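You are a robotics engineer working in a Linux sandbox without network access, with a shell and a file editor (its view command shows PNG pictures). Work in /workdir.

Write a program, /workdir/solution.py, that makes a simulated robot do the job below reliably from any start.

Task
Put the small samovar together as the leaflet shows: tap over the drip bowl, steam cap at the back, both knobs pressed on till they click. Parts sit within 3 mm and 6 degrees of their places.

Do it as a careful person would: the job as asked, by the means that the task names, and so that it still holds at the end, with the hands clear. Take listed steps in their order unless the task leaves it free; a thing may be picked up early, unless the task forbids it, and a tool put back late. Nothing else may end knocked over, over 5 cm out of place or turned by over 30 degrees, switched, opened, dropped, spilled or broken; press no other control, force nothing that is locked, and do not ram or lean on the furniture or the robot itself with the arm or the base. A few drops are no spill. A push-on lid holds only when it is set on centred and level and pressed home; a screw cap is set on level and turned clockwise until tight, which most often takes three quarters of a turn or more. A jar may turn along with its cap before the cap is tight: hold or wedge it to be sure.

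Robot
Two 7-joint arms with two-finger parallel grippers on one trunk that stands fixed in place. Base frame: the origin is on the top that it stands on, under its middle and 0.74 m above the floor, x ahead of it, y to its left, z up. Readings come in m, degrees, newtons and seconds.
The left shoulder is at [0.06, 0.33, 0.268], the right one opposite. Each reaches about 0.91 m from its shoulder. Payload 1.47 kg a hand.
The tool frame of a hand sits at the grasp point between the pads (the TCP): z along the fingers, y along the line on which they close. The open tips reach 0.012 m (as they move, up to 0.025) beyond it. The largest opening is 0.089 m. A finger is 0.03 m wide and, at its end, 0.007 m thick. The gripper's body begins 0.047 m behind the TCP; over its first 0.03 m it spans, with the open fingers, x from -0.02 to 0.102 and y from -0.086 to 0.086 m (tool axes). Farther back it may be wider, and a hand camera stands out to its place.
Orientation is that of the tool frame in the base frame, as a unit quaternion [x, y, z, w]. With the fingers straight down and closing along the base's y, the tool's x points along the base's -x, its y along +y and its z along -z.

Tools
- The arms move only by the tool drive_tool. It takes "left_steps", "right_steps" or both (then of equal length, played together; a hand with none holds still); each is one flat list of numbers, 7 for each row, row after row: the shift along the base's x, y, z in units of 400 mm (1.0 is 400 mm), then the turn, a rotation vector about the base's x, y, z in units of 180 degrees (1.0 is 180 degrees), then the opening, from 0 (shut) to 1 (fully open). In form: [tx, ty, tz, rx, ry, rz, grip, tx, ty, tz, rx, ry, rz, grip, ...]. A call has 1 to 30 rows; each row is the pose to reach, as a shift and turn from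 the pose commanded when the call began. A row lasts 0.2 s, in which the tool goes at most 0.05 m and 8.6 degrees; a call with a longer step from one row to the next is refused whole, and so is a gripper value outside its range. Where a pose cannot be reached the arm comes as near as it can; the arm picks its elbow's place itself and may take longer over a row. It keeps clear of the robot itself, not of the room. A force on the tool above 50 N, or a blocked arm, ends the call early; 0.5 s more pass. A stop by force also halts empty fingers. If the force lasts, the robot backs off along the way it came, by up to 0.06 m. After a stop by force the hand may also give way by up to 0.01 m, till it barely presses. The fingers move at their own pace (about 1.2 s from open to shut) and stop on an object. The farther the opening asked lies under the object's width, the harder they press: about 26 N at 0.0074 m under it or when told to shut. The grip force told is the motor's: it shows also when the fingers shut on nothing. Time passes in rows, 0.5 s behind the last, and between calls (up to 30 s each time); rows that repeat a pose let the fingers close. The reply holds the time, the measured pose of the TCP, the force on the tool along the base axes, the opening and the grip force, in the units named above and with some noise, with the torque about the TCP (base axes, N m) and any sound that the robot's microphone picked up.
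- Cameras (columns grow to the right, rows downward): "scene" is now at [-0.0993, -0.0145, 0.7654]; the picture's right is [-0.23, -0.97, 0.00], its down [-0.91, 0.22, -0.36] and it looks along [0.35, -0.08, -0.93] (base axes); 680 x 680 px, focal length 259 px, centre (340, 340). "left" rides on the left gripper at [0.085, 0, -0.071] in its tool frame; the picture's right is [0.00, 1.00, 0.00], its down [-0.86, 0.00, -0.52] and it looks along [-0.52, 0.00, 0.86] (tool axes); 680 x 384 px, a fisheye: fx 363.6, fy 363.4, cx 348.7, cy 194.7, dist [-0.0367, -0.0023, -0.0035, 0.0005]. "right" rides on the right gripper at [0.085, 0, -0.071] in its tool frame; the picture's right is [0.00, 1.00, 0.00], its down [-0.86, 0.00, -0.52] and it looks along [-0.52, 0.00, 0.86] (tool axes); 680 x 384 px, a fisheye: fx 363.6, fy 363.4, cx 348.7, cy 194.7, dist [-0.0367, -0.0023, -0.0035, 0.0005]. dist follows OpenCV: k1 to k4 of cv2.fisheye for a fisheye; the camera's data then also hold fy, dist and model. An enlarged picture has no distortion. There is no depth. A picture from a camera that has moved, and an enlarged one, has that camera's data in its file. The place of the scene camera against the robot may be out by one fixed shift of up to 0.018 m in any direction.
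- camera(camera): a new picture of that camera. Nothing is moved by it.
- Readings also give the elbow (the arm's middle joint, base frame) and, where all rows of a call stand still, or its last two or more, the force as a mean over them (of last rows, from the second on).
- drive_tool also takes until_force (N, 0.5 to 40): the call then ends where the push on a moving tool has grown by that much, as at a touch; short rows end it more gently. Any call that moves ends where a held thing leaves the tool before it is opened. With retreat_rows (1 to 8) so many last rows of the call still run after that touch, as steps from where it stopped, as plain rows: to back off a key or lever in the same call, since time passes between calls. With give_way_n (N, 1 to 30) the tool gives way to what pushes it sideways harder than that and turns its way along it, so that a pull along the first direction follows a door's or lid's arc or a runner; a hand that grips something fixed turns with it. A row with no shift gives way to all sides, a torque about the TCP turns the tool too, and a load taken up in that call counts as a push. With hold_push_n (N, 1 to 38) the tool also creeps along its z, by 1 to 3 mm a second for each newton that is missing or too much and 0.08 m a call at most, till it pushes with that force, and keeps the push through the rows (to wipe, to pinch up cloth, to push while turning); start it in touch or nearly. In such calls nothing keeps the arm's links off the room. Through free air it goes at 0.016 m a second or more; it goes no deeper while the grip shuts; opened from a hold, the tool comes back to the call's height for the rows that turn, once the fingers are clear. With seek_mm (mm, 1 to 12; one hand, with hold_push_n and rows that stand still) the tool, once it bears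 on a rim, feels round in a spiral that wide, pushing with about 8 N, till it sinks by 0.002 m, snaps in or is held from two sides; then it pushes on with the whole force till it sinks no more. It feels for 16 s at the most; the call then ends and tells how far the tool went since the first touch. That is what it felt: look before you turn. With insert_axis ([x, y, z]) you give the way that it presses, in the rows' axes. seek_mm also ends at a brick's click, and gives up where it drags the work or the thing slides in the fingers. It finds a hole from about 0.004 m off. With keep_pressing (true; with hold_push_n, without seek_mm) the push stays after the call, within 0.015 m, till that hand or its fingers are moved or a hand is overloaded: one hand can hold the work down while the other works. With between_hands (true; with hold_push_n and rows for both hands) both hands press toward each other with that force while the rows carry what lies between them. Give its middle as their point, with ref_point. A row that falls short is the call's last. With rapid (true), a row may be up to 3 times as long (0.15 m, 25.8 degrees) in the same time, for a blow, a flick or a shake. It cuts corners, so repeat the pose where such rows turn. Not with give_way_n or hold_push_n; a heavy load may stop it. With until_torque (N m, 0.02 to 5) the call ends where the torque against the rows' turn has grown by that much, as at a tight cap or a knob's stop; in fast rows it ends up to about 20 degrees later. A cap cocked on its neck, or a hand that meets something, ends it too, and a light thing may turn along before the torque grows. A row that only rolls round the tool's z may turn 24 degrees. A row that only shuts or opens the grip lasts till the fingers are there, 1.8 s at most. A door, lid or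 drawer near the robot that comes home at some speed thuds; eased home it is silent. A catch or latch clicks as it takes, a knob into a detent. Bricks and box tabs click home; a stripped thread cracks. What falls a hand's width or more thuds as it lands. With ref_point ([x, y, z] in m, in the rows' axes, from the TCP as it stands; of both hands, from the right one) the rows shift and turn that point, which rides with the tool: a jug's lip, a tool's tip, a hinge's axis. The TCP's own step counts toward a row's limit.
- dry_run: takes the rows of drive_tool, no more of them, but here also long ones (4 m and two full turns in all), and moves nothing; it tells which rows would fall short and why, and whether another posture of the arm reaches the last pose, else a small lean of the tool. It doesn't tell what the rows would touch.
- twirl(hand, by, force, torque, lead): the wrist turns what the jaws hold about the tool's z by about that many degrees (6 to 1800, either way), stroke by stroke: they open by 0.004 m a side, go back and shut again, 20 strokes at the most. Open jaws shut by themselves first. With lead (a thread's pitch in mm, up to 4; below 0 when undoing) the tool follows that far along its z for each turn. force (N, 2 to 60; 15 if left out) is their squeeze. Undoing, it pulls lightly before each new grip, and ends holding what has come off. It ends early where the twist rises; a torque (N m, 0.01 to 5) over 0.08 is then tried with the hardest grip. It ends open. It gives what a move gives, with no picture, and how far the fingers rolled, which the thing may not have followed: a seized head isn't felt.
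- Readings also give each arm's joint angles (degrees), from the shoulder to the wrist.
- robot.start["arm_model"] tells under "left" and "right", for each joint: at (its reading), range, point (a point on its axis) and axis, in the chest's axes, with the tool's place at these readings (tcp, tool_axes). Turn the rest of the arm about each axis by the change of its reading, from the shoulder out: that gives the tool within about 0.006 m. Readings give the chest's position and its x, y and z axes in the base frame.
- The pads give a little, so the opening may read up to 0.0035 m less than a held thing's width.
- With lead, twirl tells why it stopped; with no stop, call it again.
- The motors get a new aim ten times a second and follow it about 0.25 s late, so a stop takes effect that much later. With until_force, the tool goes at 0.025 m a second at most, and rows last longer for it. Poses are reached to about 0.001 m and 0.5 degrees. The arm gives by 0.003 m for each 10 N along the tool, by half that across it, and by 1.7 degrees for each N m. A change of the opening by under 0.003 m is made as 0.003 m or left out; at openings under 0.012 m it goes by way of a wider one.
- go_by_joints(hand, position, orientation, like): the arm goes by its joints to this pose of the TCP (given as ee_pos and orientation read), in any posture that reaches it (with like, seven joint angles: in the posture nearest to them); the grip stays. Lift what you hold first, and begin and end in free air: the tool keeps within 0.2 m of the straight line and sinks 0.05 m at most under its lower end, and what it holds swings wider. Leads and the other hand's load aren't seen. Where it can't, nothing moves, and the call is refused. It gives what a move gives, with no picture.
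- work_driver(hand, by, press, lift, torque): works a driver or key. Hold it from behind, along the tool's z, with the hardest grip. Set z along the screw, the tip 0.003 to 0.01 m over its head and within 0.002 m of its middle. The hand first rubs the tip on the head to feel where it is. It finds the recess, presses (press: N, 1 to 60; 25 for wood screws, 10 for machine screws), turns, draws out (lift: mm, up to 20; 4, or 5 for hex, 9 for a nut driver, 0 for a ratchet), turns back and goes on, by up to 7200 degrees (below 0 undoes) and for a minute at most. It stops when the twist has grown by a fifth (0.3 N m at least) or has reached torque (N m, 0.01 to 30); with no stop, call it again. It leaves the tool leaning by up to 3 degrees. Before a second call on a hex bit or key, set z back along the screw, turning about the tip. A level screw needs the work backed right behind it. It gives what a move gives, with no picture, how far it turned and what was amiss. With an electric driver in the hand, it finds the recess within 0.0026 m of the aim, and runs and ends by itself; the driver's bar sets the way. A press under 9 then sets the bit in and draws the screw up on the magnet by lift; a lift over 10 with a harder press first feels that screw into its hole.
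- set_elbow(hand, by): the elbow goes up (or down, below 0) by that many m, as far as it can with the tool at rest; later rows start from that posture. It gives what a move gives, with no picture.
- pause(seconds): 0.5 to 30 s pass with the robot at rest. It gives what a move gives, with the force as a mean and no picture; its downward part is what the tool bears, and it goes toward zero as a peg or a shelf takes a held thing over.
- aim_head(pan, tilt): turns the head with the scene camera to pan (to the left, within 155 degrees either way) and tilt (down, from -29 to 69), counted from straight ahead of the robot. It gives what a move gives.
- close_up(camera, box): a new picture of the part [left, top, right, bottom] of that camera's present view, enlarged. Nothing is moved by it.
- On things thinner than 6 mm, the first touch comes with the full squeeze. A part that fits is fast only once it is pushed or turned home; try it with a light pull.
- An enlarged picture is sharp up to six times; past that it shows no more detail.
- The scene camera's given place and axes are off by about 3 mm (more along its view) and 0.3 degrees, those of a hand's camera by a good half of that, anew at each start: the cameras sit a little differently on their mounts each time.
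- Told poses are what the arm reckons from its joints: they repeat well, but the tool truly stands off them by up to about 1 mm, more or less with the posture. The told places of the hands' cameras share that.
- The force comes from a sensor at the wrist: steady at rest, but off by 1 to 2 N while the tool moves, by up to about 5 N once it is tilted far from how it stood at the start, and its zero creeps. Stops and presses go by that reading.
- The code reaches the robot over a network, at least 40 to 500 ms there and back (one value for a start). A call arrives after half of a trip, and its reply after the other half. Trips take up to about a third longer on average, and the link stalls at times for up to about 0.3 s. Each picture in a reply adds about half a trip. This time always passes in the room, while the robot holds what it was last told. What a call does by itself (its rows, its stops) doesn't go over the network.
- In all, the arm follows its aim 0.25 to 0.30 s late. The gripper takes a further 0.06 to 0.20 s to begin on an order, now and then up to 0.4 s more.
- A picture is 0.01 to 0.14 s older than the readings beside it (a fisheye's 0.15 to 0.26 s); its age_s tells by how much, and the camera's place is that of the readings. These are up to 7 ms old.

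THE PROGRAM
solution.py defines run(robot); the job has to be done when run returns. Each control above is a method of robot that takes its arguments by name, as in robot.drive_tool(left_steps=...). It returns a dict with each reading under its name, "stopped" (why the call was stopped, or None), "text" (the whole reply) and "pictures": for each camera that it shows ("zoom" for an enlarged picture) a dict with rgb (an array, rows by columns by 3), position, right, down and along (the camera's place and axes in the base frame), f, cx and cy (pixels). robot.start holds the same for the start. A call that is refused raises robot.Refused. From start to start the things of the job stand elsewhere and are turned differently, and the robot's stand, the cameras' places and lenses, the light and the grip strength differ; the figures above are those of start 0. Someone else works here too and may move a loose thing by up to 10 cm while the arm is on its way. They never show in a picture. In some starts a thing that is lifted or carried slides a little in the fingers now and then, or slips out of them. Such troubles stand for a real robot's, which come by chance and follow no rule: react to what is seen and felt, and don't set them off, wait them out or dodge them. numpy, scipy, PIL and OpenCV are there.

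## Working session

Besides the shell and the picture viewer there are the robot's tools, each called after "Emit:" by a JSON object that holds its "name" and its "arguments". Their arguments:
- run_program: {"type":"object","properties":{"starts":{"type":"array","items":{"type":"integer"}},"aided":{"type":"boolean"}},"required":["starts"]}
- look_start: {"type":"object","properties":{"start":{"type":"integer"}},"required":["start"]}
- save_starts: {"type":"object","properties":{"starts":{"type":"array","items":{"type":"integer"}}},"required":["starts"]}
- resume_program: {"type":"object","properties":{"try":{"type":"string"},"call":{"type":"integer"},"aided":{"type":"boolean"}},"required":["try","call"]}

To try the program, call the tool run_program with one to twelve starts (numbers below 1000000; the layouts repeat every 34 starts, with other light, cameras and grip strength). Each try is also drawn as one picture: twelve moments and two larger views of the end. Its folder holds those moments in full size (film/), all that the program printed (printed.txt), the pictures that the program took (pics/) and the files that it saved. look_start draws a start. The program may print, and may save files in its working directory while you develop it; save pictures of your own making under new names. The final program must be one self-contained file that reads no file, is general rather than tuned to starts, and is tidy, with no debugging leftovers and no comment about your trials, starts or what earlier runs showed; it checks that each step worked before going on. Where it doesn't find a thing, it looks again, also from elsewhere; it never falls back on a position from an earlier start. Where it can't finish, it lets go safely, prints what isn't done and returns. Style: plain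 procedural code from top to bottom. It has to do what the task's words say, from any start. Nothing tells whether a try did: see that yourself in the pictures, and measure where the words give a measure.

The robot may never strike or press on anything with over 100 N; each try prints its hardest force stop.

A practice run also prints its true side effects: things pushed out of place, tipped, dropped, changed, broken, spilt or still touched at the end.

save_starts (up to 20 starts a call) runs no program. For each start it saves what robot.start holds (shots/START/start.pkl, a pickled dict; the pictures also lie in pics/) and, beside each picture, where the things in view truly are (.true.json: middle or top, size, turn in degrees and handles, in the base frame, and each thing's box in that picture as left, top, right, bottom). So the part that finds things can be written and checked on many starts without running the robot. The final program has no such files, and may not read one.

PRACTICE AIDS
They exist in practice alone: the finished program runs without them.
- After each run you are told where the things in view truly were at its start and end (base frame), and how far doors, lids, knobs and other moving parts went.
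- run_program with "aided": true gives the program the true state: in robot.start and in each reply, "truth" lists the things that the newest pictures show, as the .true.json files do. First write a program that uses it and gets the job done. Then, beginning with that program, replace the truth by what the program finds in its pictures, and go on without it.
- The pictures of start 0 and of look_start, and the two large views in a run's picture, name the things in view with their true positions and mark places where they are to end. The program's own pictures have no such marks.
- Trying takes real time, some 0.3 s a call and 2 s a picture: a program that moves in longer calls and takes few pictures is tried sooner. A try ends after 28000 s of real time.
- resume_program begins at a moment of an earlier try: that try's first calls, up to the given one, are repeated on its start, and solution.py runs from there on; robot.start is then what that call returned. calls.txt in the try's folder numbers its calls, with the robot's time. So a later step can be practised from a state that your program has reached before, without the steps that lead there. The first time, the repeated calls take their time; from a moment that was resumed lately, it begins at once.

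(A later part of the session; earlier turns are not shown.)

```bash
cd /workdir && cat src/e_find.py src/h_look.py
```

```text
# ---------------------------------------------------------------- finding things by their colour

COARSE = 4


def ramp(values, middle, width):
    return np.clip((values - middle) / width + 0.5, 0, 1)


def tones(view):
    """Redness, blueness and brightness of each pixel, as logarithms."""
    red, green, blue = np.log(view['image'] + 10).transpose(2, 0, 1)
    return np.dstack([red - green, blue - green, green])


def wood_tone(views):
    """The table's colour as one camera sees it."""
    points = grid(np.arange(0.12, 0.45, 0.01), np.arange(-0.35, 0.35, 0.01), [0])
    seen = []
    for view in views:
        pixels = project(view, points)
        seen.append(sample(tones(view), pixels[None])[0, inside(view, pixels) & ~unseen(view, points)])
    return np.median(np.vstack(seen), 0)


def paint(view, wood):
    """Gives a view maps of how much its pixels look like each stuff and which the robot hides."""
    tone = tones(view) - wood.astype(np.float32)
    woody = norm(tone[..., :2]) < 0.07
    red, blue, light = tone.transpose(2, 0, 1)
    light = light - (np.median(light[woody]) if woody.mean() > 0.02 else 0)
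    copper = ramp(red + 0.3 * blue, 0.16, 0.1)
    brass = np.maximum(ramp(-blue - 1.3 * red, 0.13, 0.1), ramp(light, 0.3, 0.1) * ramp(-red, 0.12, 0.08))
    black = ramp(2 * np.maximum(blue, 0) - light, 0.85, 0.4) * (1 - copper) * (1 - brass)
    paper = ramp(blue, 0.14, 0.08) * ramp(light, -0.2, 0.2)
    other = np.max([brass, copper, black, paper], 0)
    board = ramp(0.6 * blue - red + 0.15 * light, 0.02, 0.25)
    maps = [np.maximum(m, 0.35 * other) for m in (brass, copper, black)] + [other, board, paper]
    view['stuff'] = [m.astype(np.float32) for m in maps]
    rows, columns = (np.arange(0, n + COARSE, COARSE) for n in red.shape)
    view['rays'] = rays(view, np.dstack(np.meshgrid(columns, rows)))
    view['robot'] = unseen(view, view['camera'][:3, 3] + 3 * view['rays'].reshape(-1, 3))
    return view


def free_map(view, things):
    """A coarse map of the pixels that show neither the robot nor one of the things."""
    eye = view['camera'][:3, 3]
    taken = view['robot'] | hidden(eye + 3 * view['rays'].reshape(-1, 3), eye, things)
    free = ~taken.reshape(view['rays'].shape[:2])
    return cv2.erode(free.astype(np.float32), cv2.getStructuringElement(cv2.MORPH_CROSS, (3, 3)))


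def look_up(view, free, points, stuffs):
    """For an image of points: how well a view shows them, and that times their likeness to stuffs."""
    pixels = project(view, points)
    weight = sample(free, pixels / COARSE) * inside(view, pixels)
    return [weight] + [weight * sample(view['stuff'][stuff], pixels) for stuff in stuffs]


def stuffs_of(shape):
    return sorted({int(s) for piece in shape['pieces'] for s in np.atleast_1d(piece['stuff'])})


def plan_points(middle, half, cell, height):
    steps = np.arange(-half, half + 1) * cell
    return (grid(steps, steps, [height]) + [*middle[:2], 0]).reshape(len(steps), len(steps), 3)


def likely_places(shape, views, frees, middle, reach, count):
    """Places within reach of middle where a patch of a shape's size and colour lies on the table."""
    cell, stuffs = max(shape['radius'] / 7, 3 * MM), stuffs_of(shape)
    points = plan_points(middle, int((reach + 2 * shape['radius']) / cell), cell,
                         middle[2] + shape['middle'][2] + 3 * MM)
    weight = own = 0
    for view, free in zip(views, frees):
        maps = look_up(view, free, points, stuffs)
        weight, own = weight + maps[0], own + np.max(maps[1:], 0)
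    near, wide = (cv2.GaussianBlur(own, (0, 0), size) / (cv2.GaussianBlur(weight, (0, 0), size) + 0.3)
                  for size in np.array([0.4, 1.1]) * shape['radius'] / cell)
    score = (near - wide) * (1.2 - wide)
    peaks = (score >= cv2.dilate(score, np.ones((7, 7)))) & (score > 0.01)
    peaks &= norm(points[..., :2] - middle[:2]) < reach
    peaks &= (points[..., 0] > -0.1) & (points[..., 0] < 0.8)
    return points[peaks][np.argsort(-score[peaks])[:count]]


def match(shape, poses, views, frees, shifts=7, lifts=(0,)):
    """Compares a shape's silhouettes at poses with the views, each at its best small shift.

    Returns the shifted poses and how well they agree, from 0 to 1.
    """
    cell, half, stuffs = shape['radius'] / 12, 22, stuffs_of(shape)
    middle, side = spot(poses, shape['middle']).mean(0), 2 * half + 1
    shared = joint = area = 0
    for view, free in zip(views, frees):
        eye = view['camera'][:3, 3]
        maps = np.array([look_up(view, free, plan_points(middle, half + shifts, cell, middle[2] + lift),
                                 stuffs + [OTHER]) for lift in lifts])
        if angle(eye - middle, UP) > 62 or maps[0, 0].mean() < 0.05:
            continue
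        windows = np.lib.stride_tricks.sliding_window_view(maps, (side, side), (2, 3))
        windows = windows.transpose(1, 0, 2, 3, 4, 5).reshape(len(stuffs) + 2, -1, side * side)
        way = unit(plan_points(middle, half, cell, middle[2]).reshape(-1, 3) - eye)
        labels = np.full((len(poses), side * side), -1)
        for label, p in zip(labels, poses):
            near = norm(np.cross(spot(p, shape['middle']) - eye, way)) < shape['radius']
            far, stuff = cast(shape, spot(inv(p), eye), way[near] @ p[:3, :3])
            label[near] = np.where(np.isinf(far), -1, stuff)
        body = (labels >= 0).astype(np.float32)
        halo = np.array([cv2.dilate(b.reshape(side, side), np.ones((7, 7))).ravel() for b in body]) - body
        shared = shared + sum((labels == s).astype(np.float32) @ w.T for s, w in zip(stuffs, windows[1:]))
        joint = joint + body @ windows[0].T + halo @ windows[-1].T
        area = np.maximum(area, body.sum(1, keepdims=True))
    if np.ndim(shared) == 0:
        return poses, np.zeros(len(poses))
    score = shared / (joint + (0.5 if len(views) > 3 else 0.15) * area + 1)
    steps = np.arange(-shifts, shifts + 1) * cell
    return shifted(poses, grid(lifts, steps, steps)[score.argmax(1)][:, [1, 2, 0]]), score.max(1)


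def solids(things):
    return [(SHAPES[thing['kind']], thing['pose']) for thing in things]


def tall(things):
    return [thing for thing in things if 'board' not in thing['kind']]


def best_fit(guesses, views, hides, reach):
    """Of guesses, given as (kind, pose on the table), the one whose edges fit the views best."""
    fits = []
    for kind, p in guesses:
        move, found = fit([(SHAPES[kind], p)], views, reach, [0.6 * reach] * 2 + [0, 0, 0, 3], hides, rounds=5)
        fits.append({'kind': kind, 'pose': move @ p, 'sure': found, 'placed': False})
    return max(fits, key=lambda thing: thing['sure'])


def find_leaflet(views):
    """The leaflet on its stand: a slope that shows paper in all views, with none round it."""
    across, up = grid(np.linspace(-1.2, 1.2, 9), np.linspace(-0.1, 1.1, 7)).T
    points = np.c_[210 * across, 148.5 * up - 96.5, 265 * up] * MM
    inner = (np.abs(across) < 1) & (np.abs(up - 0.5) < 0.5)
    x, y, yaw = grid(np.arange(0.3, 0.8, 0.02), np.arange(-0.6, 0.61, 0.03), range(-130, -49, 8)).T
    poses = pose(np.c_[x, y, 0 * x], about(UP, yaw))
    weight = paper = 0
    for view in views:
        smooth = dict(view, stuff=[cv2.morphologyEx(view['stuff'][PAPER], cv2.MORPH_CLOSE, np.ones((25, 25)))])
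        maps = look_up(smooth, free_map(view, []), carry(poses, points), [0])
        weight, paper = weight + maps[0], paper + maps[1]
    share = paper / (weight + 0.3)
    score = share[:, inner].mean(1) - share[:, ~inner].mean(1)
    return best_fit([('leaflet', p) for p in poses[np.argsort(-score)[:5]]], views, [], 25 * MM)


def find_board(views, others):
    """One of the two boards, found by the step in colour round its edge."""
    cell, hides, size = 5 * MM, solids(tall(others)), SHAPES['tank board']['hull'].max(0)[:2]
    points, local = plan_points([0.3, 0], 190, cell, 5 * MM), plan_points([0, 0], 55, cell, 0)
    weight = own = 0
    for view in views:
        maps = look_up(view, free_map(view, hides), points, [BOARD, OTHER])
        weight, own = weight + maps[0] * (1 - maps[2]), own + maps[1] * (1 - maps[2])
    apart = (points[..., 0] > 0.1) & (points[..., 0] < 0.8)
    for other in others:
        apart &= norm(points - other['pose'][:3, 3]) > (0.2 if 'board' in other['kind'] else 0)
    tries = []
    for yaw in range(0, 180, 3):
        flat, score = (local @ about(UP, yaw))[..., :2], 0
        for axis, sign in grid((0, 1), (-1, 1)):
            out = sign * flat[..., axis] - size[axis]
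            within, means, seen = np.abs(flat[..., 1 - axis]) < size[1 - axis], [], 1
            for band in (np.abs(out + 2 * cell) < 2 * cell, np.abs(out - 2 * cell) < 2 * cell):
                kernel = (band & within) / np.float32(np.sum(band & within))
                total = cv2.filter2D(weight, -1, kernel)
                means.append(cv2.filter2D(own, -1, kernel) / (total + 1e-3))
                seen = np.minimum(seen, total / 0.5)
            score = score + np.clip(means[0] - means[1], -0.1, 0.35) * seen
        best = np.unravel_index(np.argmax(score * apart), apart.shape)
        tries.append((score[best], pose(points[best] * [1, 1, 0], about(UP, yaw))))
    guess = max(tries, key=lambda t: t[0])[1] @ pose(turn=about(UP, [0, 180]))
    return best_fit([(kind, p) for kind in ('tank board', 'parts board') for p in guess], views, hides, 15 * MM)


def resting(shape, place, turns):
    """Poses of a shape turned in these ways and lying at the height of place, its middle over it."""
    low = ((shape['hull'] - shape['middle']) @ turns[:, 2].T).min(0)
    return pose(place - low[:, None] * UP, turns) @ pose(-shape['middle'])


def ways_to_lie(kind, count, most_tilt):
    axes = np.vstack([UP, -UP, sphere_points(count)])
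    turns = swing(UP, axes[angle(axes, UP) <= most_tilt])
    spins = about(UP, {'foot': range(0, 360, 10), 'tank': range(0, 360, 20),
                       'plug': range(0, 180, 45)}.get(kind, [0]))
    return (turns[:, None] @ spins).reshape(-1, 3, 3)


def free_ways(kind, p, shift, tilt, spin):
    """Rows of the ways in which a part at p may be off; a round one has no turn about its axis."""
    ways = np.zeros((6, 6))
    ways[:3, :3] = np.eye(3) * shift
    ways[3:, 3:] = p[:3, :3].T * [[tilt], [tilt], [spin if kind in KEYED else 0]]
    return ways


def best_spin(kind, p, views, hides):
    """Turns a keyed part about its axis to where its edges and colours fit best."""
    tries = []
    for spin in range(0, KEYED[kind], 15):
        q = p @ pose(turn=about(UP, spin))
        move, found = fit([(SHAPES[kind], q)], views, 4 * MM, free_ways(kind, q, 0.3 * MM, 0.3, 7),
                          hides, rounds=2, starts=5)
        if kind == 'cover':
            vent = spot(move @ q, [0, STUD * MM, 0.017])[None, None]
            found += 0.2 * np.mean([sample(v['stuff'][COPPER], project(v, vent)) for v in views])
        tries.append((found, move @ q))
    return max(tries, key=lambda t: t[0])[1]


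def identify(kind, views, others, middle, reach, fine=False):
    """Looks for a part that lies within reach of middle. Returns its pose and how sure that is."""
    shape, hides = SHAPES[kind], solids(tall(others))
    frees = [free_map(view, hides) for view in views]
    best = np.eye(4), 0
    for most_tilt in {'foot': [1], 'tank': [1, 180]}.get(kind, [180]):
        turns, tries = ways_to_lie(kind, 120 if fine and kind != 'tank' else 50, most_tilt), []
        for place in likely_places(shape, views, frees, middle, reach, 4):
            poses = resting(shape, np.r_[place[:2], middle[2]], turns)
            tries += zip(*match(shape, poses, views, frees, lifts=(0, 4.5 * MM, 9 * MM)))
        tries.sort(key=lambda t: -t[1])
        for p, likeness in tries[:8 if fine else 4]:
            if likeness > 0.8 * tries[0][1]:
                ways = free_ways(kind, p, shape['radius'] / 15 + MM, 8 if most_tilt > 1 else 2, 12)
                move, found = fit([(shape, p)], views, shape['radius'] / 8 + MM, ways, hides, rounds=4)
                likeness = match(shape, (move @ p)[None], views, frees, 0)[1][0]
                best = max(best, (move @ p, np.sqrt(likeness * found)), key=lambda b: b[1])
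        if best[1] > 0.65:
            break
    if kind in ('cover', 'plug') and best[1] > 0:
        return best_spin(kind, best[0], views, hides), best[1]
    return best
# ---------------------------------------------------------------- taking pictures

def fingers(tool, gap):
    return [(SHAPES['finger'], tool @ pose([0, s * gap / 2, tip_reach(gap)], about(UP, 90 - 90 * s)))
            for s in (1, -1)]


def robot_balls(hand):
    """Balls round all of the robot that can stand in the way of the hand's camera."""
    other = other_hand(hand)
    own = hand_balls(reading(hand, 'width'))
    own = own[(own[:, 3] > 0.008) & (own[:, 0] < 0.04)]
    return np.vstack([place_balls(tool_now(hand), own), place_balls(tool_now(other), hand_balls(OPEN)),
                      arm_balls(hand, joints_now(hand)[None])[0][0, :-2],
                      arm_balls(other, joints_now(other)[None])[0][0],
                      column_balls(hand, 0.052), column_balls(other, 0.052), POLE])


def snap(hand, points=None):
    """A view from the hand's camera, enlarged round the points if any are given."""
    me, tool = STATE[hand], tool_now(hand)
    mend = tool @ me['mount'] @ inv(tool)
    if points is None:
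        picture = STATE['robot'].camera(camera=hand)['pictures'][hand]
    else:
        lens = dict(STATE['robot'].start['pictures'][hand], camera=mend @ tool @ CAMERA)
        pixels, size = project(lens, points), np.array(lens['rgb'].shape[1::-1])
        low, high = np.clip(pixels.min(0) - 8, 0, size), np.clip(pixels.max(0) + 8, 0, size)
        half = np.clip((high - low) / 2, 50, size / 2)
        middle = np.clip((low + high) / 2, half, size - half)
        frame = [int(v) for v in (*(middle - half), *(middle + half))]
        picture = STATE['robot'].close_up(camera=hand, box=frame)['pictures']['zoom']
    if me['held']:
        me['held']['pose'] = tool @ me['held']['in hand']
    view = make_view(picture, mend, fingers(tool, reading(hand, 'width')), robot_balls(hand))
    return view if me['wood'] is None else paint(view, me['wood'])


def round_about(middle, radius):
    return middle + sphere_points(40) * radius


def middle_of(thing):
    return spot(thing['pose'], SHAPES[thing['kind']]['middle'])


def calibrate(hand):
    """Finds how the camera truly sits on the hand from where it sees the hand's own fingers."""
    set_gap(hand, 0.03)
    tool = tool_now(hand)
    pair = fingers(tool, reading(hand, 'width'))
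    view = snap(hand, np.vstack([carry(p, shape['hull']) for shape, p in pair]))
    view.update(hides=[], balls=np.zeros((0, 4)))
    eye, along = view['camera'][:3, 3], tool[:3, 2]
    tries = [pose(along * d) for d in np.arange(-12, 13, 4) * MM]
    fits = [fit([(shape, t @ p) for shape, p in pair], [view], 4 * MM, [3 * MM] * 3 + [0.15] * 3,
                pivot=eye, rounds=4) for t in tries]
    best = np.argmax([found for _, found in fits])
    if fits[best][1] > 0.66:
        STATE[hand]['mount'] = inv(tool) @ inv(fits[best][0] @ tries[best]) @ tool @ STATE[hand]['mount']
    set_gap(hand, OPEN)
    return fits[best][1] > 0.66


def room_for(hand):
    """What a hand has to keep clear of; before the survey, all that could stand on the table."""
    if STATE['things']:
        return room_of(others_than(STATE[hand]['held']))
    across = np.arange(-0.7, 0.7, 0.02)
    return cKDTree(np.vstack([grid(np.arange(0.1, 0.75, 0.02), across, [0.12, 0.19]),
                              grid(np.arange(0.46, 0.75, 0.02), across[10:-10], [0.27])]))


def go_by(hand, joints, room):
    """Takes an arm through free air to these joint angles, once the other is out of its way."""
    if STATE['active'] == other_hand(hand):
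        park(other_hand(hand))
    take_over(hand)
    for _ in range(3):
        path = find_path(hand, joints, room, load_balls(hand))
        if not path: log('path', hand, None, joints.round())  #dbg
        if path and STATE[hand]['held']: log('carry', len(path), *path_stats(hand, path))  #dbg
        if not path:
            break
        if travel(hand, path):
            drive(hand, [STATE[hand]['aim']])
            return True
    return False


def go_to(hand, goals, most=1.6):
    """Takes the tool to the first of the goals that it reaches well."""
    room, load, failures = room_for(hand), load_balls(hand), 0
    for goal in goals:
        if room_gap(room, place_balls(goal, load)) > 0.015 and failures < 3:
            posture = find_posture(hand, [goal], room, load)
            if posture and posture[1] < most:
                if go_by(hand, posture[0], room):
                    return True
                failures += 1
    return False


def park(hand):
    """Takes a hand out to its side, high above everything."""
    take_over(hand)
    spare = shifted(forward(hand, PARKED[None])[2], np.outer((0.04, 0.08, 0.12), UP))
    done = go_by(hand, PARKED, room_for(hand)) or go_to(hand, spare)
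    stand_by(hand)
    return done


def survey_views(hand, turn=0):
    """Wide views from above of the part of the table that a hand reaches."""
    me, side = STATE[hand], 1 if hand == 'left' else -1
    column, views = me['arm']['points'][0] * [1, 1, 0], []
    for way, aim in ((-52, 0.3), (-35, 0.6), (0, 0.3), (42, 0.3)):
        out = about(UP, way * side + turn)[:, 0]
        if go_to(hand, [camera_pose(column + (0.36 + d) * out + [0, 0, 0.48 + d], column + aim * out, out)
                        for d in (0, 0.02, 0.04)]):
            me['calibrated'] = me['calibrated'] or calibrate(hand)
            views.append(snap(hand))
    if me['wood'] is None and views:
        me['wood'] = wood_tone(views)
        views = [paint(view, me['wood']) for view in views]
    return views


def watch_poses(hand, points, far, hides, others):
    """Tool poses that show points from above, and from another side than the other views do."""
    middle, held = points.mean(0), STATE[hand]['held']
    yaw, lean, way = grid(np.arange(0, 360, 30), (0, 20, 40), np.arange(0, 360, 45)).T
    yaw, lean, way = (v[(lean > 0) | (way == 0)] for v in (yaw, lean, way))
    turns = about(about(UP, way)[:, :, 0], lean) @ about(UP, yaw) @ DOWN
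    tools = pose(middle - turns @ spot(CAMERA, [0, -far * (0.25 if held else 0.07), far]), turns)
    eyes, out = (tools @ CAMERA)[:, :3, 3], middle - STATE[hand]['arm']['points'][0]
    cost = lean / (2 if held else 20) + angle(turns[:, :, 0], out * [1, 1, 0]) / 150 + reach_cost(hand, tools)
    cost[angle(eyes - middle, UP) > 55] = np.inf
    for view in others:
        cost += np.maximum(0, 40 - angle(middle - eyes, middle - view['camera'][:3, 3])) / 6
    for i in np.flatnonzero(np.isfinite(cost)):
        cost[i] += 6 * hidden(points, eyes[i], hides).mean()
    return tools[np.argsort(cost)[:min(60, np.isfinite(cost).sum())]]


def watch(points, far, hides, zoom=None, count=2):
    """Views of points from different sides, by the hand that is best placed for it."""
    hands = [hand for hand in HANDS if STATE[hand]['held']] or sorted(HANDS, key=lambda hand: abs(
        norm(points.mean(0) - STATE[hand]['arm']['points'][0]) - 0.4) - 0.15 * (hand == STATE['active']))
    views = []
    for hand in hands:
        while len(views) < count and go_to(hand, watch_poses(hand, points, far, hides, views), 2.5):
            views.append(snap(hand, zoom))
    return views
```

```bash
cd /workdir && cat src/f_arm.py src/g_move.py
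```

```text
# ---------------------------------------------------------------- arm and hand models

OPEN = 0.0888
DOWN = about([1, 0, 0], 180)
CAMERA = pose([0.085, 0, -0.071], about([0, 1, 0], -31.1) @ about(UP, 90))
PARKED = np.array([-83.0, -27, 0, 121, 0, 86, 0])
POLE = np.array([[0, 0, 0, 0.068]] + [[-0.03, 0, z, 0.06] for z in np.arange(0.03, 0.85, 0.05)])


def tip_reach(gap):
    """How far the finger tips stand beyond the TCP; they swing on 55 mm links."""
    return np.sqrt(0.055 ** 2 - (gap / 2 - 0.0089) ** 2) - 0.0295


def hand_balls(gap):
    """Balls (x, y, z, radius) that fill the hand, in the tool frame."""
    y, z = gap / 2 / MM, tip_reach(gap) / MM
    finger = [(x, y + 3.5, z - d, 3.7) for x in (-12, -6, 0, 6, 12)
              for d in (3.6, 9, 15, 21, 28, 35)]
    finger += [(x, y + 8.7, z - d, 5.2) for x in (-3, 3) for d in (15, 22, 29, 36)]
    finger += [(x, y + 8 + k * (12 - y), z - 45 + k * (-10 - z), 8.5)
               for x in (-7, 7) for k in (0, 0.33, 0.66)]
    finger += [(0, y + 20, z - 56, 10), (0, y + 30, z - 64, 9), (0, 0.7 * y + 47, -40 - 0.6 * y, 10),
               (0, 0.4 * y + 44, -78, 10)]
    half = finger + [(x, w, -61, 16) for x in (-6, 13) for w in (0, 19, 37)]
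    half += [(2, 0, -86, 29), (2, 26, -86, 29), (-46, 7, -88, 13), (-46, 7, -103, 13),
             (0, 17, -118, 36), (0, 10, -145, 40), (0, 46, -163, 12)]
    rest = [(0, 0, -178, 40), (91, 0, -81, 20), (45, 0, -114, 9), (58, 0, -106, 9), (70, 0, -98, 9)]
    return np.array(half + [(x, -w, h, r) for x, w, h, r in half if w] + rest) * MM


def read_arm(start, hand):
    model, axes = start['arm_model'][hand], np.array(start['chest axes']).T
    points = np.array(model['point'] + [model['tcp']]) @ axes.T + start['chest position']
    axis = unit(np.array(model['axis']) @ axes.T)
    cross = np.cross(np.eye(3), axis[:, None])
    return dict(at=np.array(model['at']), limits=np.array(model['range']).T, points=points,
                axis=axis, cross=cross,
                tool=Rotation.from_matrix(axes @ np.array(model['tool_axes']).T).as_matrix())


def forward(hand, joints):
    """For rows of joint angles: the joints' places and axes and the tool's pose."""
    arm = STATE[hand]['arm']
    a = np.radians(joints - arm['at'])[..., None, None]
    turns = np.eye(3) + np.sin(a) * arm['cross'] + (1 - np.cos(a)) * (arm['cross'] @ arm['cross'])
    turn, places, axes = np.eye(3), [np.tile(arm['points'][0], (len(joints), 1))], []
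    for j in range(7):
        turn = turn @ turns[:, j]
        axes.append(turn @ arm['axis'][j])
        places.append(places[-1] + turn @ (arm['points'][j + 1] - arm['points'][j]))
    return np.stack(places[:7], 1), np.stack(axes, 1), pose(places[7], turn @ arm['tool'])


def solve_joints(hand, joints, goal, rounds=25):
    """The least change of each row of joints that reaches goal, and whether it does."""
    low, high = STATE[hand]['arm']['limits'] + [[3], [-3]]
    for i in range(rounds + 1):
        places, axes, tool = forward(hand, joints)
        miss = np.hstack([goal[..., :3, 3] - tool[:, :3, 3],
                          0.2 * rotvec(goal[..., :3, :3] @ tool[:, :3, :3].transpose(0, 2, 1))])
        if i == rounds or norm(miss).max() < 0.1 * MM:
            return joints, norm(miss) < 0.5 * MM
        slope = np.concatenate([np.cross(axes, tool[:, None, :3, 3] - places), 0.2 * axes], 2)
        for _ in range(2):
            gram = slope.transpose(0, 2, 1) @ slope + 5e-5 * np.eye(6)
            step = np.degrees(slope @ np.linalg.solve(gram, miss[..., None]))[..., 0]
            slope = slope * ~((joints <= low) & (step < 0) | (joints >= high) & (step > 0))[..., None]
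        step *= np.minimum(1, 30 / (np.abs(step).max(1, keepdims=True) + 1e-9))
        joints = np.clip(joints + step, low, high)


def arm_balls(hand, joints):
    """Balls round the links, and the tool's pose: 2 at the shoulder, 7 up to the elbow, then the rest."""
    places, axes, tool = forward(hand, joints)
    shoulder, upper, elbow, wrist, flange = places[:, [1, 2, 3, 4, 6]].transpose(1, 0, 2)
    bend = wrist - axes[:, 4] * np.sum((wrist - elbow) * axes[:, 4], 1, keepdims=True) * 0.75
    back, aside = flange - 0.1 * tool[:, :3, 2], axes * (-1 if hand == 'left' else 1)
    balls = [(shoulder + 0.046 * aside[:, 1], 0.061), (shoulder + 0.087 * aside[:, 1], 0.056)]
    balls += [(shoulder + k * (upper - shoulder) + out * aside[:, 1], radius) for k, out, radius in (
        (0.25, 0.05, 0.06), (0.5, 0, 0.07), (0.75, 0, 0.06), (1, 0, 0.06))]
    balls += [(elbow + 0.032 * aside[:, 3], 0.062), (elbow - 0.025 * aside[:, 3], 0.058),
              ((elbow + bend) / 2, 0.068)]
    balls += [(bend + k * (wrist - bend), 0.055) for k in (0, 0.2, 0.4, 0.6)]
    balls += [(bend + 0.8 * (wrist - bend), 0.062), (wrist - 0.033 * aside[:, 5], 0.06),
              (wrist + 0.015 * aside[:, 5], 0.05), ((wrist + back) / 2, 0.052), (back, 0.048),
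              ((back + flange) / 2, 0.042)]
    return np.stack([np.c_[p, np.full(len(p), r)] for p, r in balls], 1), tool


def column_balls(hand, waist=0.066):
    x, y, _ = STATE[hand]['arm']['points'][0]
    return np.array([[x, y, z, waist if 0 < z < 0.18 else 0.066] for z in np.arange(0, 0.28, 0.03)])


def keep_out(hand):
    """Balls round an arm's column that the robot lets no hand into; they reach farther ahead."""
    x, y, _ = STATE[hand]['arm']['points'][0]
    ahead = [[x + 0.018, y, z, 0.06] for z in np.arange(0, 0.28, 0.03)]
    return np.vstack([column_balls(hand, 0.054), ahead])


def place_balls(tool, balls):
    middles = carry(tool, balls[:, :3])
    return np.concatenate([middles, np.broadcast_to(balls[:, 3:], middles.shape[:-1] + (1,))], -1)


def robot_part(hand, joints, gap, spare=0):
    """Balls round one arm and its hand, larger by spare."""
    links, tool = arm_balls(hand, joints[None])
    grip = hand_balls(gap)
    return np.vstack([links[0], place_balls(tool[0], grip[grip[:, 3] > 0.005])]) + [0, 0, 0, spare]


def ball_gap(a, b):
    """The least gap between each row of balls a and the balls b."""
    square = (np.sum(a[..., :3] ** 2, -1)[..., None] + np.sum(b[..., :3] ** 2, -1)[..., None, :]
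              - 2 * a[..., :3] @ np.swapaxes(b[..., :3], -1, -2))
    return ((np.sqrt(np.abs(square)) - b[..., None, :, 3]).min(-1) - a[..., 3]).min(-1)


def room_gap(room, balls, far=0.04):
    """The least gap, up to far, between each row of balls and the table or the room's points."""
    gap = np.minimum(balls[..., 2] - balls[..., 3], far)
    for low, high in ((0, 0.012), (0.012, 1)):
        some = (balls[..., 3] >= low) & (balls[..., 3] < high)
        if some.any():
            bound = far + balls[some][:, 3].max()
            near = room.query(balls[some][:, :3], distance_upper_bound=bound)[0]
            gap[some] = np.minimum(gap[some], near - balls[some][:, 3])
    return gap.min(-1)


def body_gap(hand, joints, room, load, spare=0):
    """The arm's least gap to the room and to the robot, and the tool's pose; load is in the hand.

    spare is kept in addition from the columns and the other arm. Joint angles that the arm
    failed to reach count as an obstacle too.
    """
    links, tool = arm_balls(hand, joints)
    small, other = load[:, 3] <= 0.0095, other_hand(hand)
    load = place_balls(tool, np.vstack([load[~small], load[small][::5]]))
    whole, front = (np.concatenate([links[:, first:], load], 1) for first in (2, 9))
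    gaps = [room_gap(room, links), ball_gap(whole, POLE) - 0.002,
            ball_gap(whole, STATE[other]['balls']) - 0.005 - spare,
            ball_gap(whole, keep_out(other)) - spare, ball_gap(load, keep_out(hand)) - spare,
            ball_gap(links[:, 9:], column_balls(hand)) - 0.001,
            ball_gap(front, links[:, :2]) - 0.003, ball_gap(front[:, 5:], links[:, 2:6]),
            np.min([links[..., 0] + 0.3, 0.95 - np.abs(links[..., 1])], (0, 2))]
    gaps += [(np.abs(joints - barred).max(1) - 5) * 2 * MM for barred in STATE[hand]['barred']]
    return np.min(gaps, 0), tool


def other_hand(hand):
    return HANDS[hand == 'left']


def between(a, b, length=0.01, degrees=4):
    """Poses on the straight way from a to b, b included."""
    spin = rotvec(b[:3, :3] @ a[:3, :3].T)
    shift = b[:3, 3] - a[:3, 3]
    count = int(max(norm(shift) / length, np.degrees(norm(spin)) / degrees)) + 1
    share = np.arange(1, count + 1)[:, None] / count
    return pose(a[:3, 3] + share * shift, rot(share * spin) @ a[:3, :3])


def posture_cost(hand, joints):
    low, high = STATE[hand]['arm']['limits']
    slack = np.minimum(joints - low, high - joints)
    return (np.sum(np.maximum(0, 1 - slack / 22) ** 2, 1) * 2
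            + 3 * np.maximum(0, 1 - np.abs(joints[:, 5]) / 35) ** 2
            + np.abs(joints[:, [2, 4]]).sum(1) / 300 + 0.7 * (joints[:, 5] < 0)
            + 0.5 * np.maximum(0, 1 - joints[:, 3] / 35))


def reach_cost(hand, tools):
    """A rough cost of reaching tool poses: inf out of the wrist's range, more near ones that failed."""
    wrist = tools[:, :3, 3] - 0.3 * tools[:, :3, 2] - STATE[hand]['arm']['points'][1]
    far, inward = norm(wrist), np.maximum(0, -np.sum(tools[:, :2, 2] * unit(wrist[:, :2]), 1))
    cost = inward + 8 * np.maximum(0, far - 0.6) + 8 * np.maximum(0, 0.25 - far)
    for failed in STATE[hand]['failed'] if len(tools) else ():
        near = norm(tools[:, :3, 3] - failed[:3, 3]) < 0.1
        cost += 4 * near * np.maximum(0, 1 - turn_between(tools, failed) / 40)
    body = MM * np.array([[0, -60, -70, 15], [0, 60, -70, 15], [0, 0, -90, 30], [0, 0, -200, 45],
                          [-46, 0, -95, 15], [91, 0, -81, 20]])
    fixed = np.vstack([keep_out('left'), keep_out('right'), POLE])
    gap = ball_gap(place_balls(tools, body), fixed)
    cost += 60 * np.maximum(0, 0.03 - gap)
    return np.where((far < 0.74) & (far > 0.12) & (gap > 0.008), cost, np.inf)


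def find_posture(hand, stations, room, load, near=None):
    """Joints at the first of the stations from which the tool goes straight through the others.

    Returns the joints and their cost, or None.
    """
    near = joints_now(hand) if near is None else near
    low, high = STATE[hand]['arm']['limits']
    seeds = RNG.uniform(low, high, (50, 7)) * RNG.choice([0.1, 0.4, 1], (50, 1))
    seeds[:, 3], seeds[:36, 5] = RNG.uniform(60, 170, 50), RNG.uniform(20, 120, 36)
    seeds[:, 6] = RNG.uniform(low[6], high[6], 50)
    joints, good = solve_joints(hand, np.vstack([near, seeds]), stations[-1], 20)
    joints, cost = joints[good], np.zeros(good.sum())
    way = [stations[-1]] + [p for a, b in zip(stations[::-1], stations[-2::-1])
                            for p in between(a, b, 0.03, 12)]
    for goal in way:
        if not len(joints):
            return None
        moved, good = solve_joints(hand, joints, goal, 8)
        gap = body_gap(hand, moved, room, load)[0]
        good &= (gap > 0.008) & (np.abs(moved - joints).max(1) < 25)
        cost = np.maximum(cost, posture_cost(hand, moved) + 30 * np.maximum(0, 0.03 - gap))
        joints, cost = moved[good], cost[good]
    if not len(joints):
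        return None
    best = np.argmin(cost + norm(joints - near) / 250)
    return joints[best], cost[best]


def clear_share(trip, a, b):
    """The share of the straight way from joints a to joints b that is clear, counted from a.

    Near the trip's ends the gaps may be as small as they are there.
    """
    count = int(np.abs(b - a).max() / 2.5) + 2
    joints, room, load = np.linspace(a, b, count), trip['room'], trip['load']
    gap, tool = body_gap(trip['hand'], joints, room, load, 0.012)
    away = norm(joints[:, None] - trip['ends'])
    good = gap > np.minimum(0.012, (trip['arm gaps'] - 0.002 + away * 2e-4).min(1))
    good &= room_gap(room, place_balls(tool, load)) > np.minimum(
        0.03, (trip['load gaps'] - 0.003 + away * 6e-4).min(1))
    good &= angle(tool[:, :3, :3] @ trip['axis'], UP) < trip['lean']
    places = trip['places']
    good &= norm(tool[:, :3, 3] - np.clip(tool[:, :3, 3], places.min(0), places.max(0))) < trip['stray']
    return 1.0 if good.all() else max(np.argmin(good) - 2, 0) / (count - 1)


def arched_path(trip):
    """The lowest clear arch over the straight line between the tool's ends, or None."""
    joints = np.linspace(*trip['ends'], 9)
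    turns, arch = forward(trip['hand'], joints)[2][:, :3, :3], 1 - np.abs(np.linspace(-1, 1, 9)) ** 3
    for rise in (0.01, 0.03, 0.05, 0.08, 0.11, 0.15):
        tools = pose(np.linspace(*trip['places'], 9) + np.outer(rise * arch, UP), turns)
        path, good = solve_joints(trip['hand'], joints, tools)
        if good.all() and all(clear_share(dict(trip, stray=0.16), a, b) == 1 for a, b in zip(path, path[1:])):
            return list(path)
    return None


def grown_path(trip):
    """A clear way from two trees that are grown toward each other, or None; the limits ease as they grow."""
    hand, trees = trip['hand'], [[[end]] for end in trip['ends']]
    low, high = STATE[hand]['arm']['limits'] + [[4], [-4]]
    if clear_share(trip, *trip['ends']) == 1:
        return list(trip['ends'])
    for i in range(1200):
        grown, rest = trees[i % 2], trees[1 - i % 2]
        trip.update(lean=trip['lean'] + 0.03, stray=trip['stray'] + 0.5 * MM)
        aim = grown[RNG.integers(len(grown))][-1]
        if RNG.random() < 0.4:
            higher = shifted(forward(hand, aim[None])[2][0], RNG.normal([0, 0, 0.1], 0.06))
            aim = solve_joints(hand, aim[None], higher, 6)[0][0]
        else:
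            aim = np.clip(aim + RNG.random() * (rest[0][0] - aim) + RNG.normal(0, 30, 7), low, high)
        for tree in (grown, rest):
            branch = min(tree, key=lambda b: norm(b[-1] - aim))
            share = clear_share(trip, branch[-1], aim)
            if share == 0:
                break
            aim = branch[-1] + share * (aim - branch[-1])
            tree.append(branch + [aim])
            if tree is rest and share == 1:
                return shortened(trip, trees[0][-1] + trees[1][-1][-2::-1])
    return None


def shortened(trip, path):
    for _ in range(40):
        if len(path) <= 2:
            break
        i, j = np.sort(RNG.choice(len(path) - 1, 2, replace=False))
        a, b = (path[k] + RNG.choice([0, 1, RNG.random()]) * (path[k + 1] - path[k]) for k in (i, j))
        shorter = path[:i + 1] + [a, b] + path[j + 1:]
        shorter = [q for q, r in zip(shorter, shorter[1:]) if norm(q - r) > 1e-6] + path[-1:]
        if len(shorter) <= max(len(path), 4) and clear_share(trip, a, b) == 1:
            path = shorter
    return path


def find_path(hand, goal, room, load):
    """A clear way through joint space to goal, or None.

    The tool keeps pointing downward, and a tank in it stays as upright as can be. A part is
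    carried low and straight over the table.
    """
    ends, held = np.array([joints_now(hand), goal]), STATE[hand]['held']
    if body_gap(hand, ends, room, load)[0][1] < 0.002:
        return None
    axis, lean = (held['in hand'][:3, 2], 12) if held and held['kind'] == 'tank' else (-UP, 100)
    gaps, tools = body_gap(hand, ends, room, load, 0.012)
    trip = {'hand': hand, 'room': room, 'load': load, 'ends': ends, 'places': tools[:, :3, 3],
            'arm gaps': gaps, 'load gaps': room_gap(room, place_balls(tools, load)), 'axis': axis,
            'lean': max(lean, angle(tools[:, :3, :3] @ axis, UP).max() + 5),
            'stray': 0.06 if held else np.inf}
    return held and arched_path(trip) or grown_path(trip)
# ---------------------------------------------------------------- moving the robot

STATE = {}


class Trouble(Exception):
    """A step went wrong in a way that calls for a fresh look and another go."""


def begin(robot):
    STATE.clear()
    STATE.update({'robot': robot, 'reply': robot.start, 'things': [], 'active': None,
                  'steadying': None, 'troubles': 0, 'vain searches': 0})
    for hand in HANDS:
        STATE[hand] = dict(arm=read_arm(robot.start, hand), aim=tool_now(hand), grip=1.0, held=None,
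                           mount=np.eye(4), calibrated=False, wood=None, barred=[], failed=[])
        stand_by(hand)


def stand_by(hand, spare=0.02):
    """Notes where an arm stands while the other one works."""
    STATE['active'] = None
    STATE[hand]['balls'] = robot_part(hand, joints_now(hand), reading(hand, 'width'), spare)


def take_over(hand):
    """Makes an arm the working one; it will be parked before the other one moves."""
    STATE['active'] = hand
    STATE[hand]['balls'] = robot_part(hand, PARKED, OPEN, 0.02)


def failure(hand, tool, words):
    """A Trouble at a tool pose, which later plans then shun."""
    STATE[hand]['failed'].append(tool)
    return Trouble(words)


def others_than(*these):
    return [thing for thing in STATE['things'] if all(thing is not one for one in these)]


def room_of(things):
    points = np.vstack([carry(p, shape['skin']) for shape, p in solids(things)])
    return cKDTree(points, leafsize=32, balanced_tree=False, compact_nodes=False)


def reading(hand, name):
    return np.array(STATE['reply'][f'{hand}_{name}'])


def joints_now(hand):
    return reading(hand, 'joint angles')


def tool_now(hand):
    return pose(reading(hand, 'ee_pos'), Rotation.from_quat(reading(hand, 'orientation')).as_matrix())


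def drive(hand, poses, **options):
    """Takes the tool through poses, one a row. Returns why it stopped early, if it did."""
    me = STATE[hand]
    for first in range(0, len(poses), 30):
        rows, aim = np.array(poses[first:first + 30]), me['aim']
        steps = np.c_[(rows[:, :3, 3] - aim[:3, 3]) / 0.4, rotvec(rows[:, :3, :3] @ aim[:3, :3].T) / np.pi,
                      np.full(len(rows), me['grip'])]
        reply = STATE['robot'].drive_tool(**{hand + '_steps': steps.ravel().tolist()}, **options)
        STATE['reply'], me['aim'] = reply, rows[-1]
        if reply.get('heard'): log('  SOUND', reply['heard'])  #dbg
        if reply['stopped'] or 'out of reach' in reply['text']:
            if 'as much as was asked' not in str(reply['stopped']): log('  STOP', reply['stopped'] or reply['text'][-300:])  #dbg
            way = np.concatenate([between(a, b, 0.2 * MM, 0.5) for a, b in zip([aim, *rows], rows)])
            now = tool_now(hand)
            me['aim'] = way[np.argmin(norm(way[:, :3, 3] - now[:3, 3]) + turn_between(way, now) * MM / 5)]
            return reply['stopped'] or 'out of reach'
    return None


def line(hand, goal, length=0.02, rest=0, **options):
    return drive(hand, list(between(STATE[hand]['aim'], goal, length, 6)) + [goal] * rest, **options)


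def settle(hand, goal):
    """Takes the tool to goal through free air, and trims it if it then reads clearly off."""
    for _ in range(3):
        why = line(hand, goal, rest=1)
        if why:
            raise failure(hand, goal, f'the {hand} arm was stopped: {why}')
        now = tool_now(hand)
        if norm(now[:3, 3] - goal[:3, 3]) < 1.1 * MM and turn_between(now, goal) < 0.8:
            break
        log('  settle', (now - goal)[:3, 3] * 1000, np.degrees(rotvec(now[:3, :3] @ goal[:3, :3].T)))  #dbg
        STATE[hand]['aim'] = now
    if norm(now[:3, 3] - goal[:3, 3]) > 4 * MM or turn_between(now, goal) > 3:
        raise failure(hand, goal, f'the {hand} arm falls short')


def set_gap(hand, gap):
    STATE[hand]['grip'] = float(np.clip(gap / OPEN, 0, 1))
    drive(hand, [STATE[hand]['aim']] * 2)


def go_joints(hand, joints):
    """One short move by the joints, or by rows where the robot refuses that. Tells if it got there."""
    me = STATE[hand]
    way = forward(hand, np.linspace(joints_now(hand), joints, 7)[1:])[2]
    try:
        STATE['reply'] = STATE['robot'].go_by_joints(
            hand=hand, position=way[-1, :3, 3].tolist(), like=joints.tolist(),
            orientation=Rotation.from_matrix(way[-1, :3, :3]).as_quat().tolist())
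        if STATE['reply'].get('heard'): log('  SOUND', STATE['reply']['heard'])  #dbg
        me['aim'] = tool_now(hand) if STATE['reply']['stopped'] else way[-1]
    except STATE['robot'].Refused:
        log('  REFUSED', hand, joints_now(hand).round(), joints.round(), joints_now(other_hand(hand)).round())  #dbg
        drive(hand, [p for a, b in zip([me['aim'], *way], way) for p in between(a, b, 0.02, 6)])
        log('  driven', joints_now(hand) - joints)  #dbg
    why, held = STATE['reply']['stopped'], me['held']
    if held and not holding(hand):
        raise Trouble(f"the {held['kind']} slipped out")
    there = np.allclose(me['aim'], way[-1]) and np.abs(joints_now(hand) - joints).max() < 40
    if not there:
        me['barred'].append(joints)
    if why:
        raise Trouble(f'the {hand} arm was stopped: {why}')
    return there


def travel(hand, path):
    """Follows a way through joint space in stretches, short and gentle ones with a part in hand.

    Tells whether it came to the end.
    """
    for a, b in zip(path, path[1:]):
        places = forward(hand, np.linspace(a, b, 5))[2][:, :3, 3]
        carried = norm(np.diff(places, axis=0)).sum() if STATE[hand]['held'] else 0
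        for joints in np.linspace(a, b, int(max(np.abs(b - a).max() / 45, carried / 0.05)) + 2)[1:]:
            if not go_joints(hand, joints):
                return False
    return True


def load_balls(hand):
    """Balls round the hand and what it holds, in the tool frame."""
    balls, held = hand_balls(reading(hand, 'width')), STATE[hand]['held']
    if held is None:
        return balls
    return np.vstack([balls, place_balls(held['in hand'], SHAPES[held['kind']]['balls'])])


def camera_pose(place, target, turn):
    """The tool pose that puts the hand's camera at place, facing target, its top toward turn."""
    along = unit(np.subtract(target, place))
    right = unit(np.cross(along, turn))
    return pose(place, np.stack([right, np.cross(along, right), along], 1)) @ inv(CAMERA)
```

```bash
cd /workdir && cat src/j_scene.py
```

```text
# ---------------------------------------------------------------- knowing where things are

# The leaflet's order: each part, what it sits on, where (mm) and how deep it goes in (mm).
STEPS = [
    ('grate', 'foot', (0, 0, 36.5), 24),
    ('bowl', 'foot', (0, -BOWL_AT, 7.6), 4),
    ('tank', 'foot', (0, 0, 49), 19),
    ('plug', 'tank', (0, -TAP, 33.6), 21),
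    ('cover', 'tank', (0, 0, 105.8), 55),
    ('cap', 'cover', (0, STUD, 10.7), 10.5),
    ('knob', 'cover', (STUD, 0, 10.5), 9.7),
    ('knob', 'cover', (-STUD, 0, 10.5), 9.7),
    ('crown', 'cover', (0, 0, 28.3), 26),
    ('damper', 'tank', (0, 0, 152), 8),
]
BY_SIZE = ('foot', 'tank', 'cover', 'crown', 'bowl', 'grate', 'damper', 'plug', 'cap', 'knob', 'knob')
TABLE, SURE = np.array([0.3, 0, 0]), 0.56
AWAY = pose([0, 0, -1])


def survey():
    """Looks the table over and lists what is on it. A part that isn't found is marked lost."""
    for hand in ('right', 'left', 'right'):
        if not STATE[hand].get('parked'):
            STATE[hand]['parked'] = park(hand)
    views = []
    for turn in (0, -15, 15):
        views += survey_views('right', turn) + survey_views('left', turn)
        things = [find_leaflet(views)]
        log('survey leaflet', things[0]['sure'], things[0]['pose'])  #dbg
        if things[0]['sure'] > SURE:
            break
    for kind in BY_SIZE:
        p, sure = identify(kind, views, things, TABLE, 0.85)
        log('survey', kind, sure, p)  #dbg
        things.append({'kind': kind, 'pose': p if sure > SURE else AWAY, 'placed': False,
                       'at seat': False, 'measured': False, 'snapped': False, 'set down': 0})
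    for _ in range(2):
        things.append(find_board(views, things))
        log('survey board', things[-1]['sure'], things[-1]['kind'], things[-1]['pose'])  #dbg
    STATE['things'] = things


def lost(thing):
    return bool(thing['pose'][2, 3] < -0.5)


def parts_on(thing):
    """The parts that have been set on a thing, and those on them."""
    return [above for part in STATE['things'] if part['placed'] and part['parent'] is thing
            for above in [part] + parts_on(part)]


def move_with(thing, new):
    """Gives a thing a new pose; the parts that sit on it go along."""
    move = new @ inv(thing['pose'])
    for part in [thing] + parts_on(thing):
        part['pose'] = move @ part['pose']


def the(kind):
    return next(thing for thing in STATE['things'] if thing['kind'] == kind)


def joined(thing):
    """A thing and all that would move along with it."""
    built = [the('foot')] + parts_on(the('foot'))
    return built if any(part is thing for part in built) else [thing]


def found_at(thing, p):
    root = joined(thing)[0]
    move_with(root, p @ inv(thing['pose']) @ root['pose'])


def footing(thing):
    """The point under a thing's middle at the height where it is to be looked for."""
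    return np.r_[middle_of(thing)[:2], thing['pose'][2, 3] if thing['placed'] else 0]


def search(thing):
    """Finds a part that isn't where it was: round there first, then all over the table."""
    kind, others = thing['kind'], others_than(*joined(thing))
    for attempt in range(lost(thing), 3):
        if attempt == 0:
            middle, reach = footing(thing), 0.2
            views = watch(round_about(middle + 0.09 * UP, 0.08), 0.33, solids(tall(others)), count=3)
        else:
            middle, reach = TABLE + footing(thing) * UP, 0.85
            hands = [hand for hand in HANDS if STATE[hand]['held']] or HANDS
            views = sum((survey_views(hand, RNG.uniform(-25, 25)) for hand in hands), [])
        p, sure = identify(kind, views, others, middle, reach) if views else (AWAY, 0)
        log('search', kind, attempt, sure, p)  #dbg
        if sure > SURE:
            joined(thing)[0]['measured'] = False
            return found_at(thing, p)
    STATE['vain searches'] += 1
    raise Trouble(f'the {kind} is nowhere to be seen')


def refine(thing, views, shift, tilt, spin, in_full=True):
    """Fits a thing that is near its pose, with the parts on it, to the views.

    Other turns of it are tried too if the views show it in full. Returns its pose and the share
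    of the edges that were found.
    """
    body, p, tries = [thing] + parts_on(thing), thing['pose'], []
    hides, ways = solids(tall(others_than(*body))), free_ways(thing['kind'], p, shift, tilt, spin)
    for turn in np.arange(-12, 13, 2.4) if in_full and thing['kind'] in KEYED else [0]:
        guess = p @ pose(turn=about(UP, turn)) @ inv(p)
        move, found = fit([(shape, guess @ q) for shape, q in solids(body)], views, 2.5 * shift, ways,
                          hides, rounds=4)
        off = turn_between(move @ guess, np.eye(4))
        tries.append((found - off / 500, move @ guess @ p, found))
    return max(tries, key=lambda t: t[0])[1:]


def close_views(thing):
    shape, middle = SHAPES[thing['kind']], middle_of(thing)
    points = carry(thing['pose'], shape['skin'][RNG.choice(len(shape['skin']), 60)])
    for far in max(0.18, 0.09 + 1.4 * shape['radius']) + np.array([0, 0.06, 0.12]):
        views = watch(points - points.mean(0) + middle, far, solids(tall(others_than(thing))),
                      round_about(middle, 0.9 * shape['radius'] + 0.018))
        if views:
            return views
    raise Trouble(f"neither camera gets near the {thing['kind']}")


def inspect(thing):
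    """Measures a part from close by; looks for it if it isn't there."""
    kind, shape = thing['kind'], SHAPES[thing['kind']]
    tilt = 0.2 if kind == 'foot' or thing['placed'] else 2
    for _ in range(3):
        if not lost(thing):
            views = close_views(thing)
            p, sure = identify(kind, views, others_than(*joined(thing)), footing(thing),
                               0.02 + shape['radius'] / 3, True)
            if sure > SURE:
                found_at(thing, p)
                p, found = refine(thing, views, MM, tilt, 2)
                log('inspect', kind, len(views), sure, found, p); show(views, [(shape, p)], 'inspect ' + kind)  #dbg
                if found > 0.5:
                    joined(thing)[0]['measured'] = True
                    return found_at(thing, p)
            log('inspect failed', kind, len(views), sure); show(views, [(shape, p)], 'miss ' + kind)  #dbg
        search(thing)
    raise Trouble(f"the {kind} can't be made out")


def inspect_samovar():
    """Measures where the samovar stands so far, and how its cover is turned."""
    inspect(the('tank') if the('tank')['placed'] else the('foot'))
    cover = the('cover')
    if cover['placed']:
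        p, found = refine(cover, close_views(cover), 0.7 * MM, 0.2, 1.5)
        log('cover again', found, p)  #dbg
        if found > 0.5:
            move_with(cover, p)


def gone(view):
    """The loose things that a wide view should show close by but doesn't, each once for a place."""
    missing = []
    for thing in STATE['things']:
        if thing['kind'] in BY_SIZE and not thing['placed'] and not lost(thing) and 'in hand' not in thing:
            shape, middle = SHAPES[thing['kind']], middle_of(thing)
            if (norm(middle - view['camera'][:3, 3]) < 0.25 + 4 * shape['radius']
                    and norm(middle - thing.get('sought at', -UP)) > 0.015):
                free = free_map(view, solids(tall(others_than(thing))))
                weight, own = look_up(view, free, carry(thing['pose'], shape['skin'][::7])[None], [OTHER])
                if weight.mean() > 0.4 and own.sum() < 0.35 * weight.sum():
                    missing.append(thing)
    return missing


def seat_error(thing):
    """How far a part is from its seat: across, in height, in tilt and in turn."""
    off = inv(seat_pose(thing)) @ thing['pose']
    turn = wrap(heading(off), KEYED[thing['kind']]) if thing['kind'] in KEYED else 0
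    return norm(off[:2, 3]), off[2, 3], angle(off[:3, 2], UP), abs(turn)


def check_seat(thing):
    """Measures a part that was set in, and what it sits on. Tells whether it is in its place."""
    parent, views = thing['parent'], close_views(thing)
    p, found = refine(parent, views, 0.5 * MM, 0.2, 0.7, in_full=False)
    log('parent', parent['kind'], found, (p - parent['pose'])[:3, 3] * 1000)  #dbg
    if found > 0.5:
        thing['pose'] = p @ inv(parent['pose']) @ thing['pose']
        move_with(parent, p)
    p, found = refine(thing, views, 1.2 * MM, 2, 2)
    if found < 0.62:
        seat = thing['pose']
        for _ in range(24):
            thing['pose'] = seat @ pose(RNG.uniform([-4, -4, 0], [4, 4, 14]) * MM, rot(RNG.normal(0, 0.15, 3)))
            other, better = refine(thing, views, 2 * MM, 6, 6)
            p, found = (other, better) if better > found + 0.05 else (p, found)
        thing['pose'] = seat
    show(views, [(SHAPES[thing['kind']], p)] + solids([parent]), 'seat ' + thing['kind'])  #dbg
    if found < 0.45:
        thing['at seat'] = False
        raise Trouble(f"the {thing['kind']} isn't at its seat")
    thing['pose'] = p
    across, height, tilt, turn = seat_error(thing)
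    log('seat', thing['kind'], found, across * 1000, height * 1000, tilt, turn)  #dbg
    most = {'bowl': 2.6, 'knob': 5}.get(thing['kind'], 3.2) * MM
    return across < 4.5 * MM and height < most and tilt < 5.5 and turn < (4 if thing['kind'] == 'plug' else 2.2)
```

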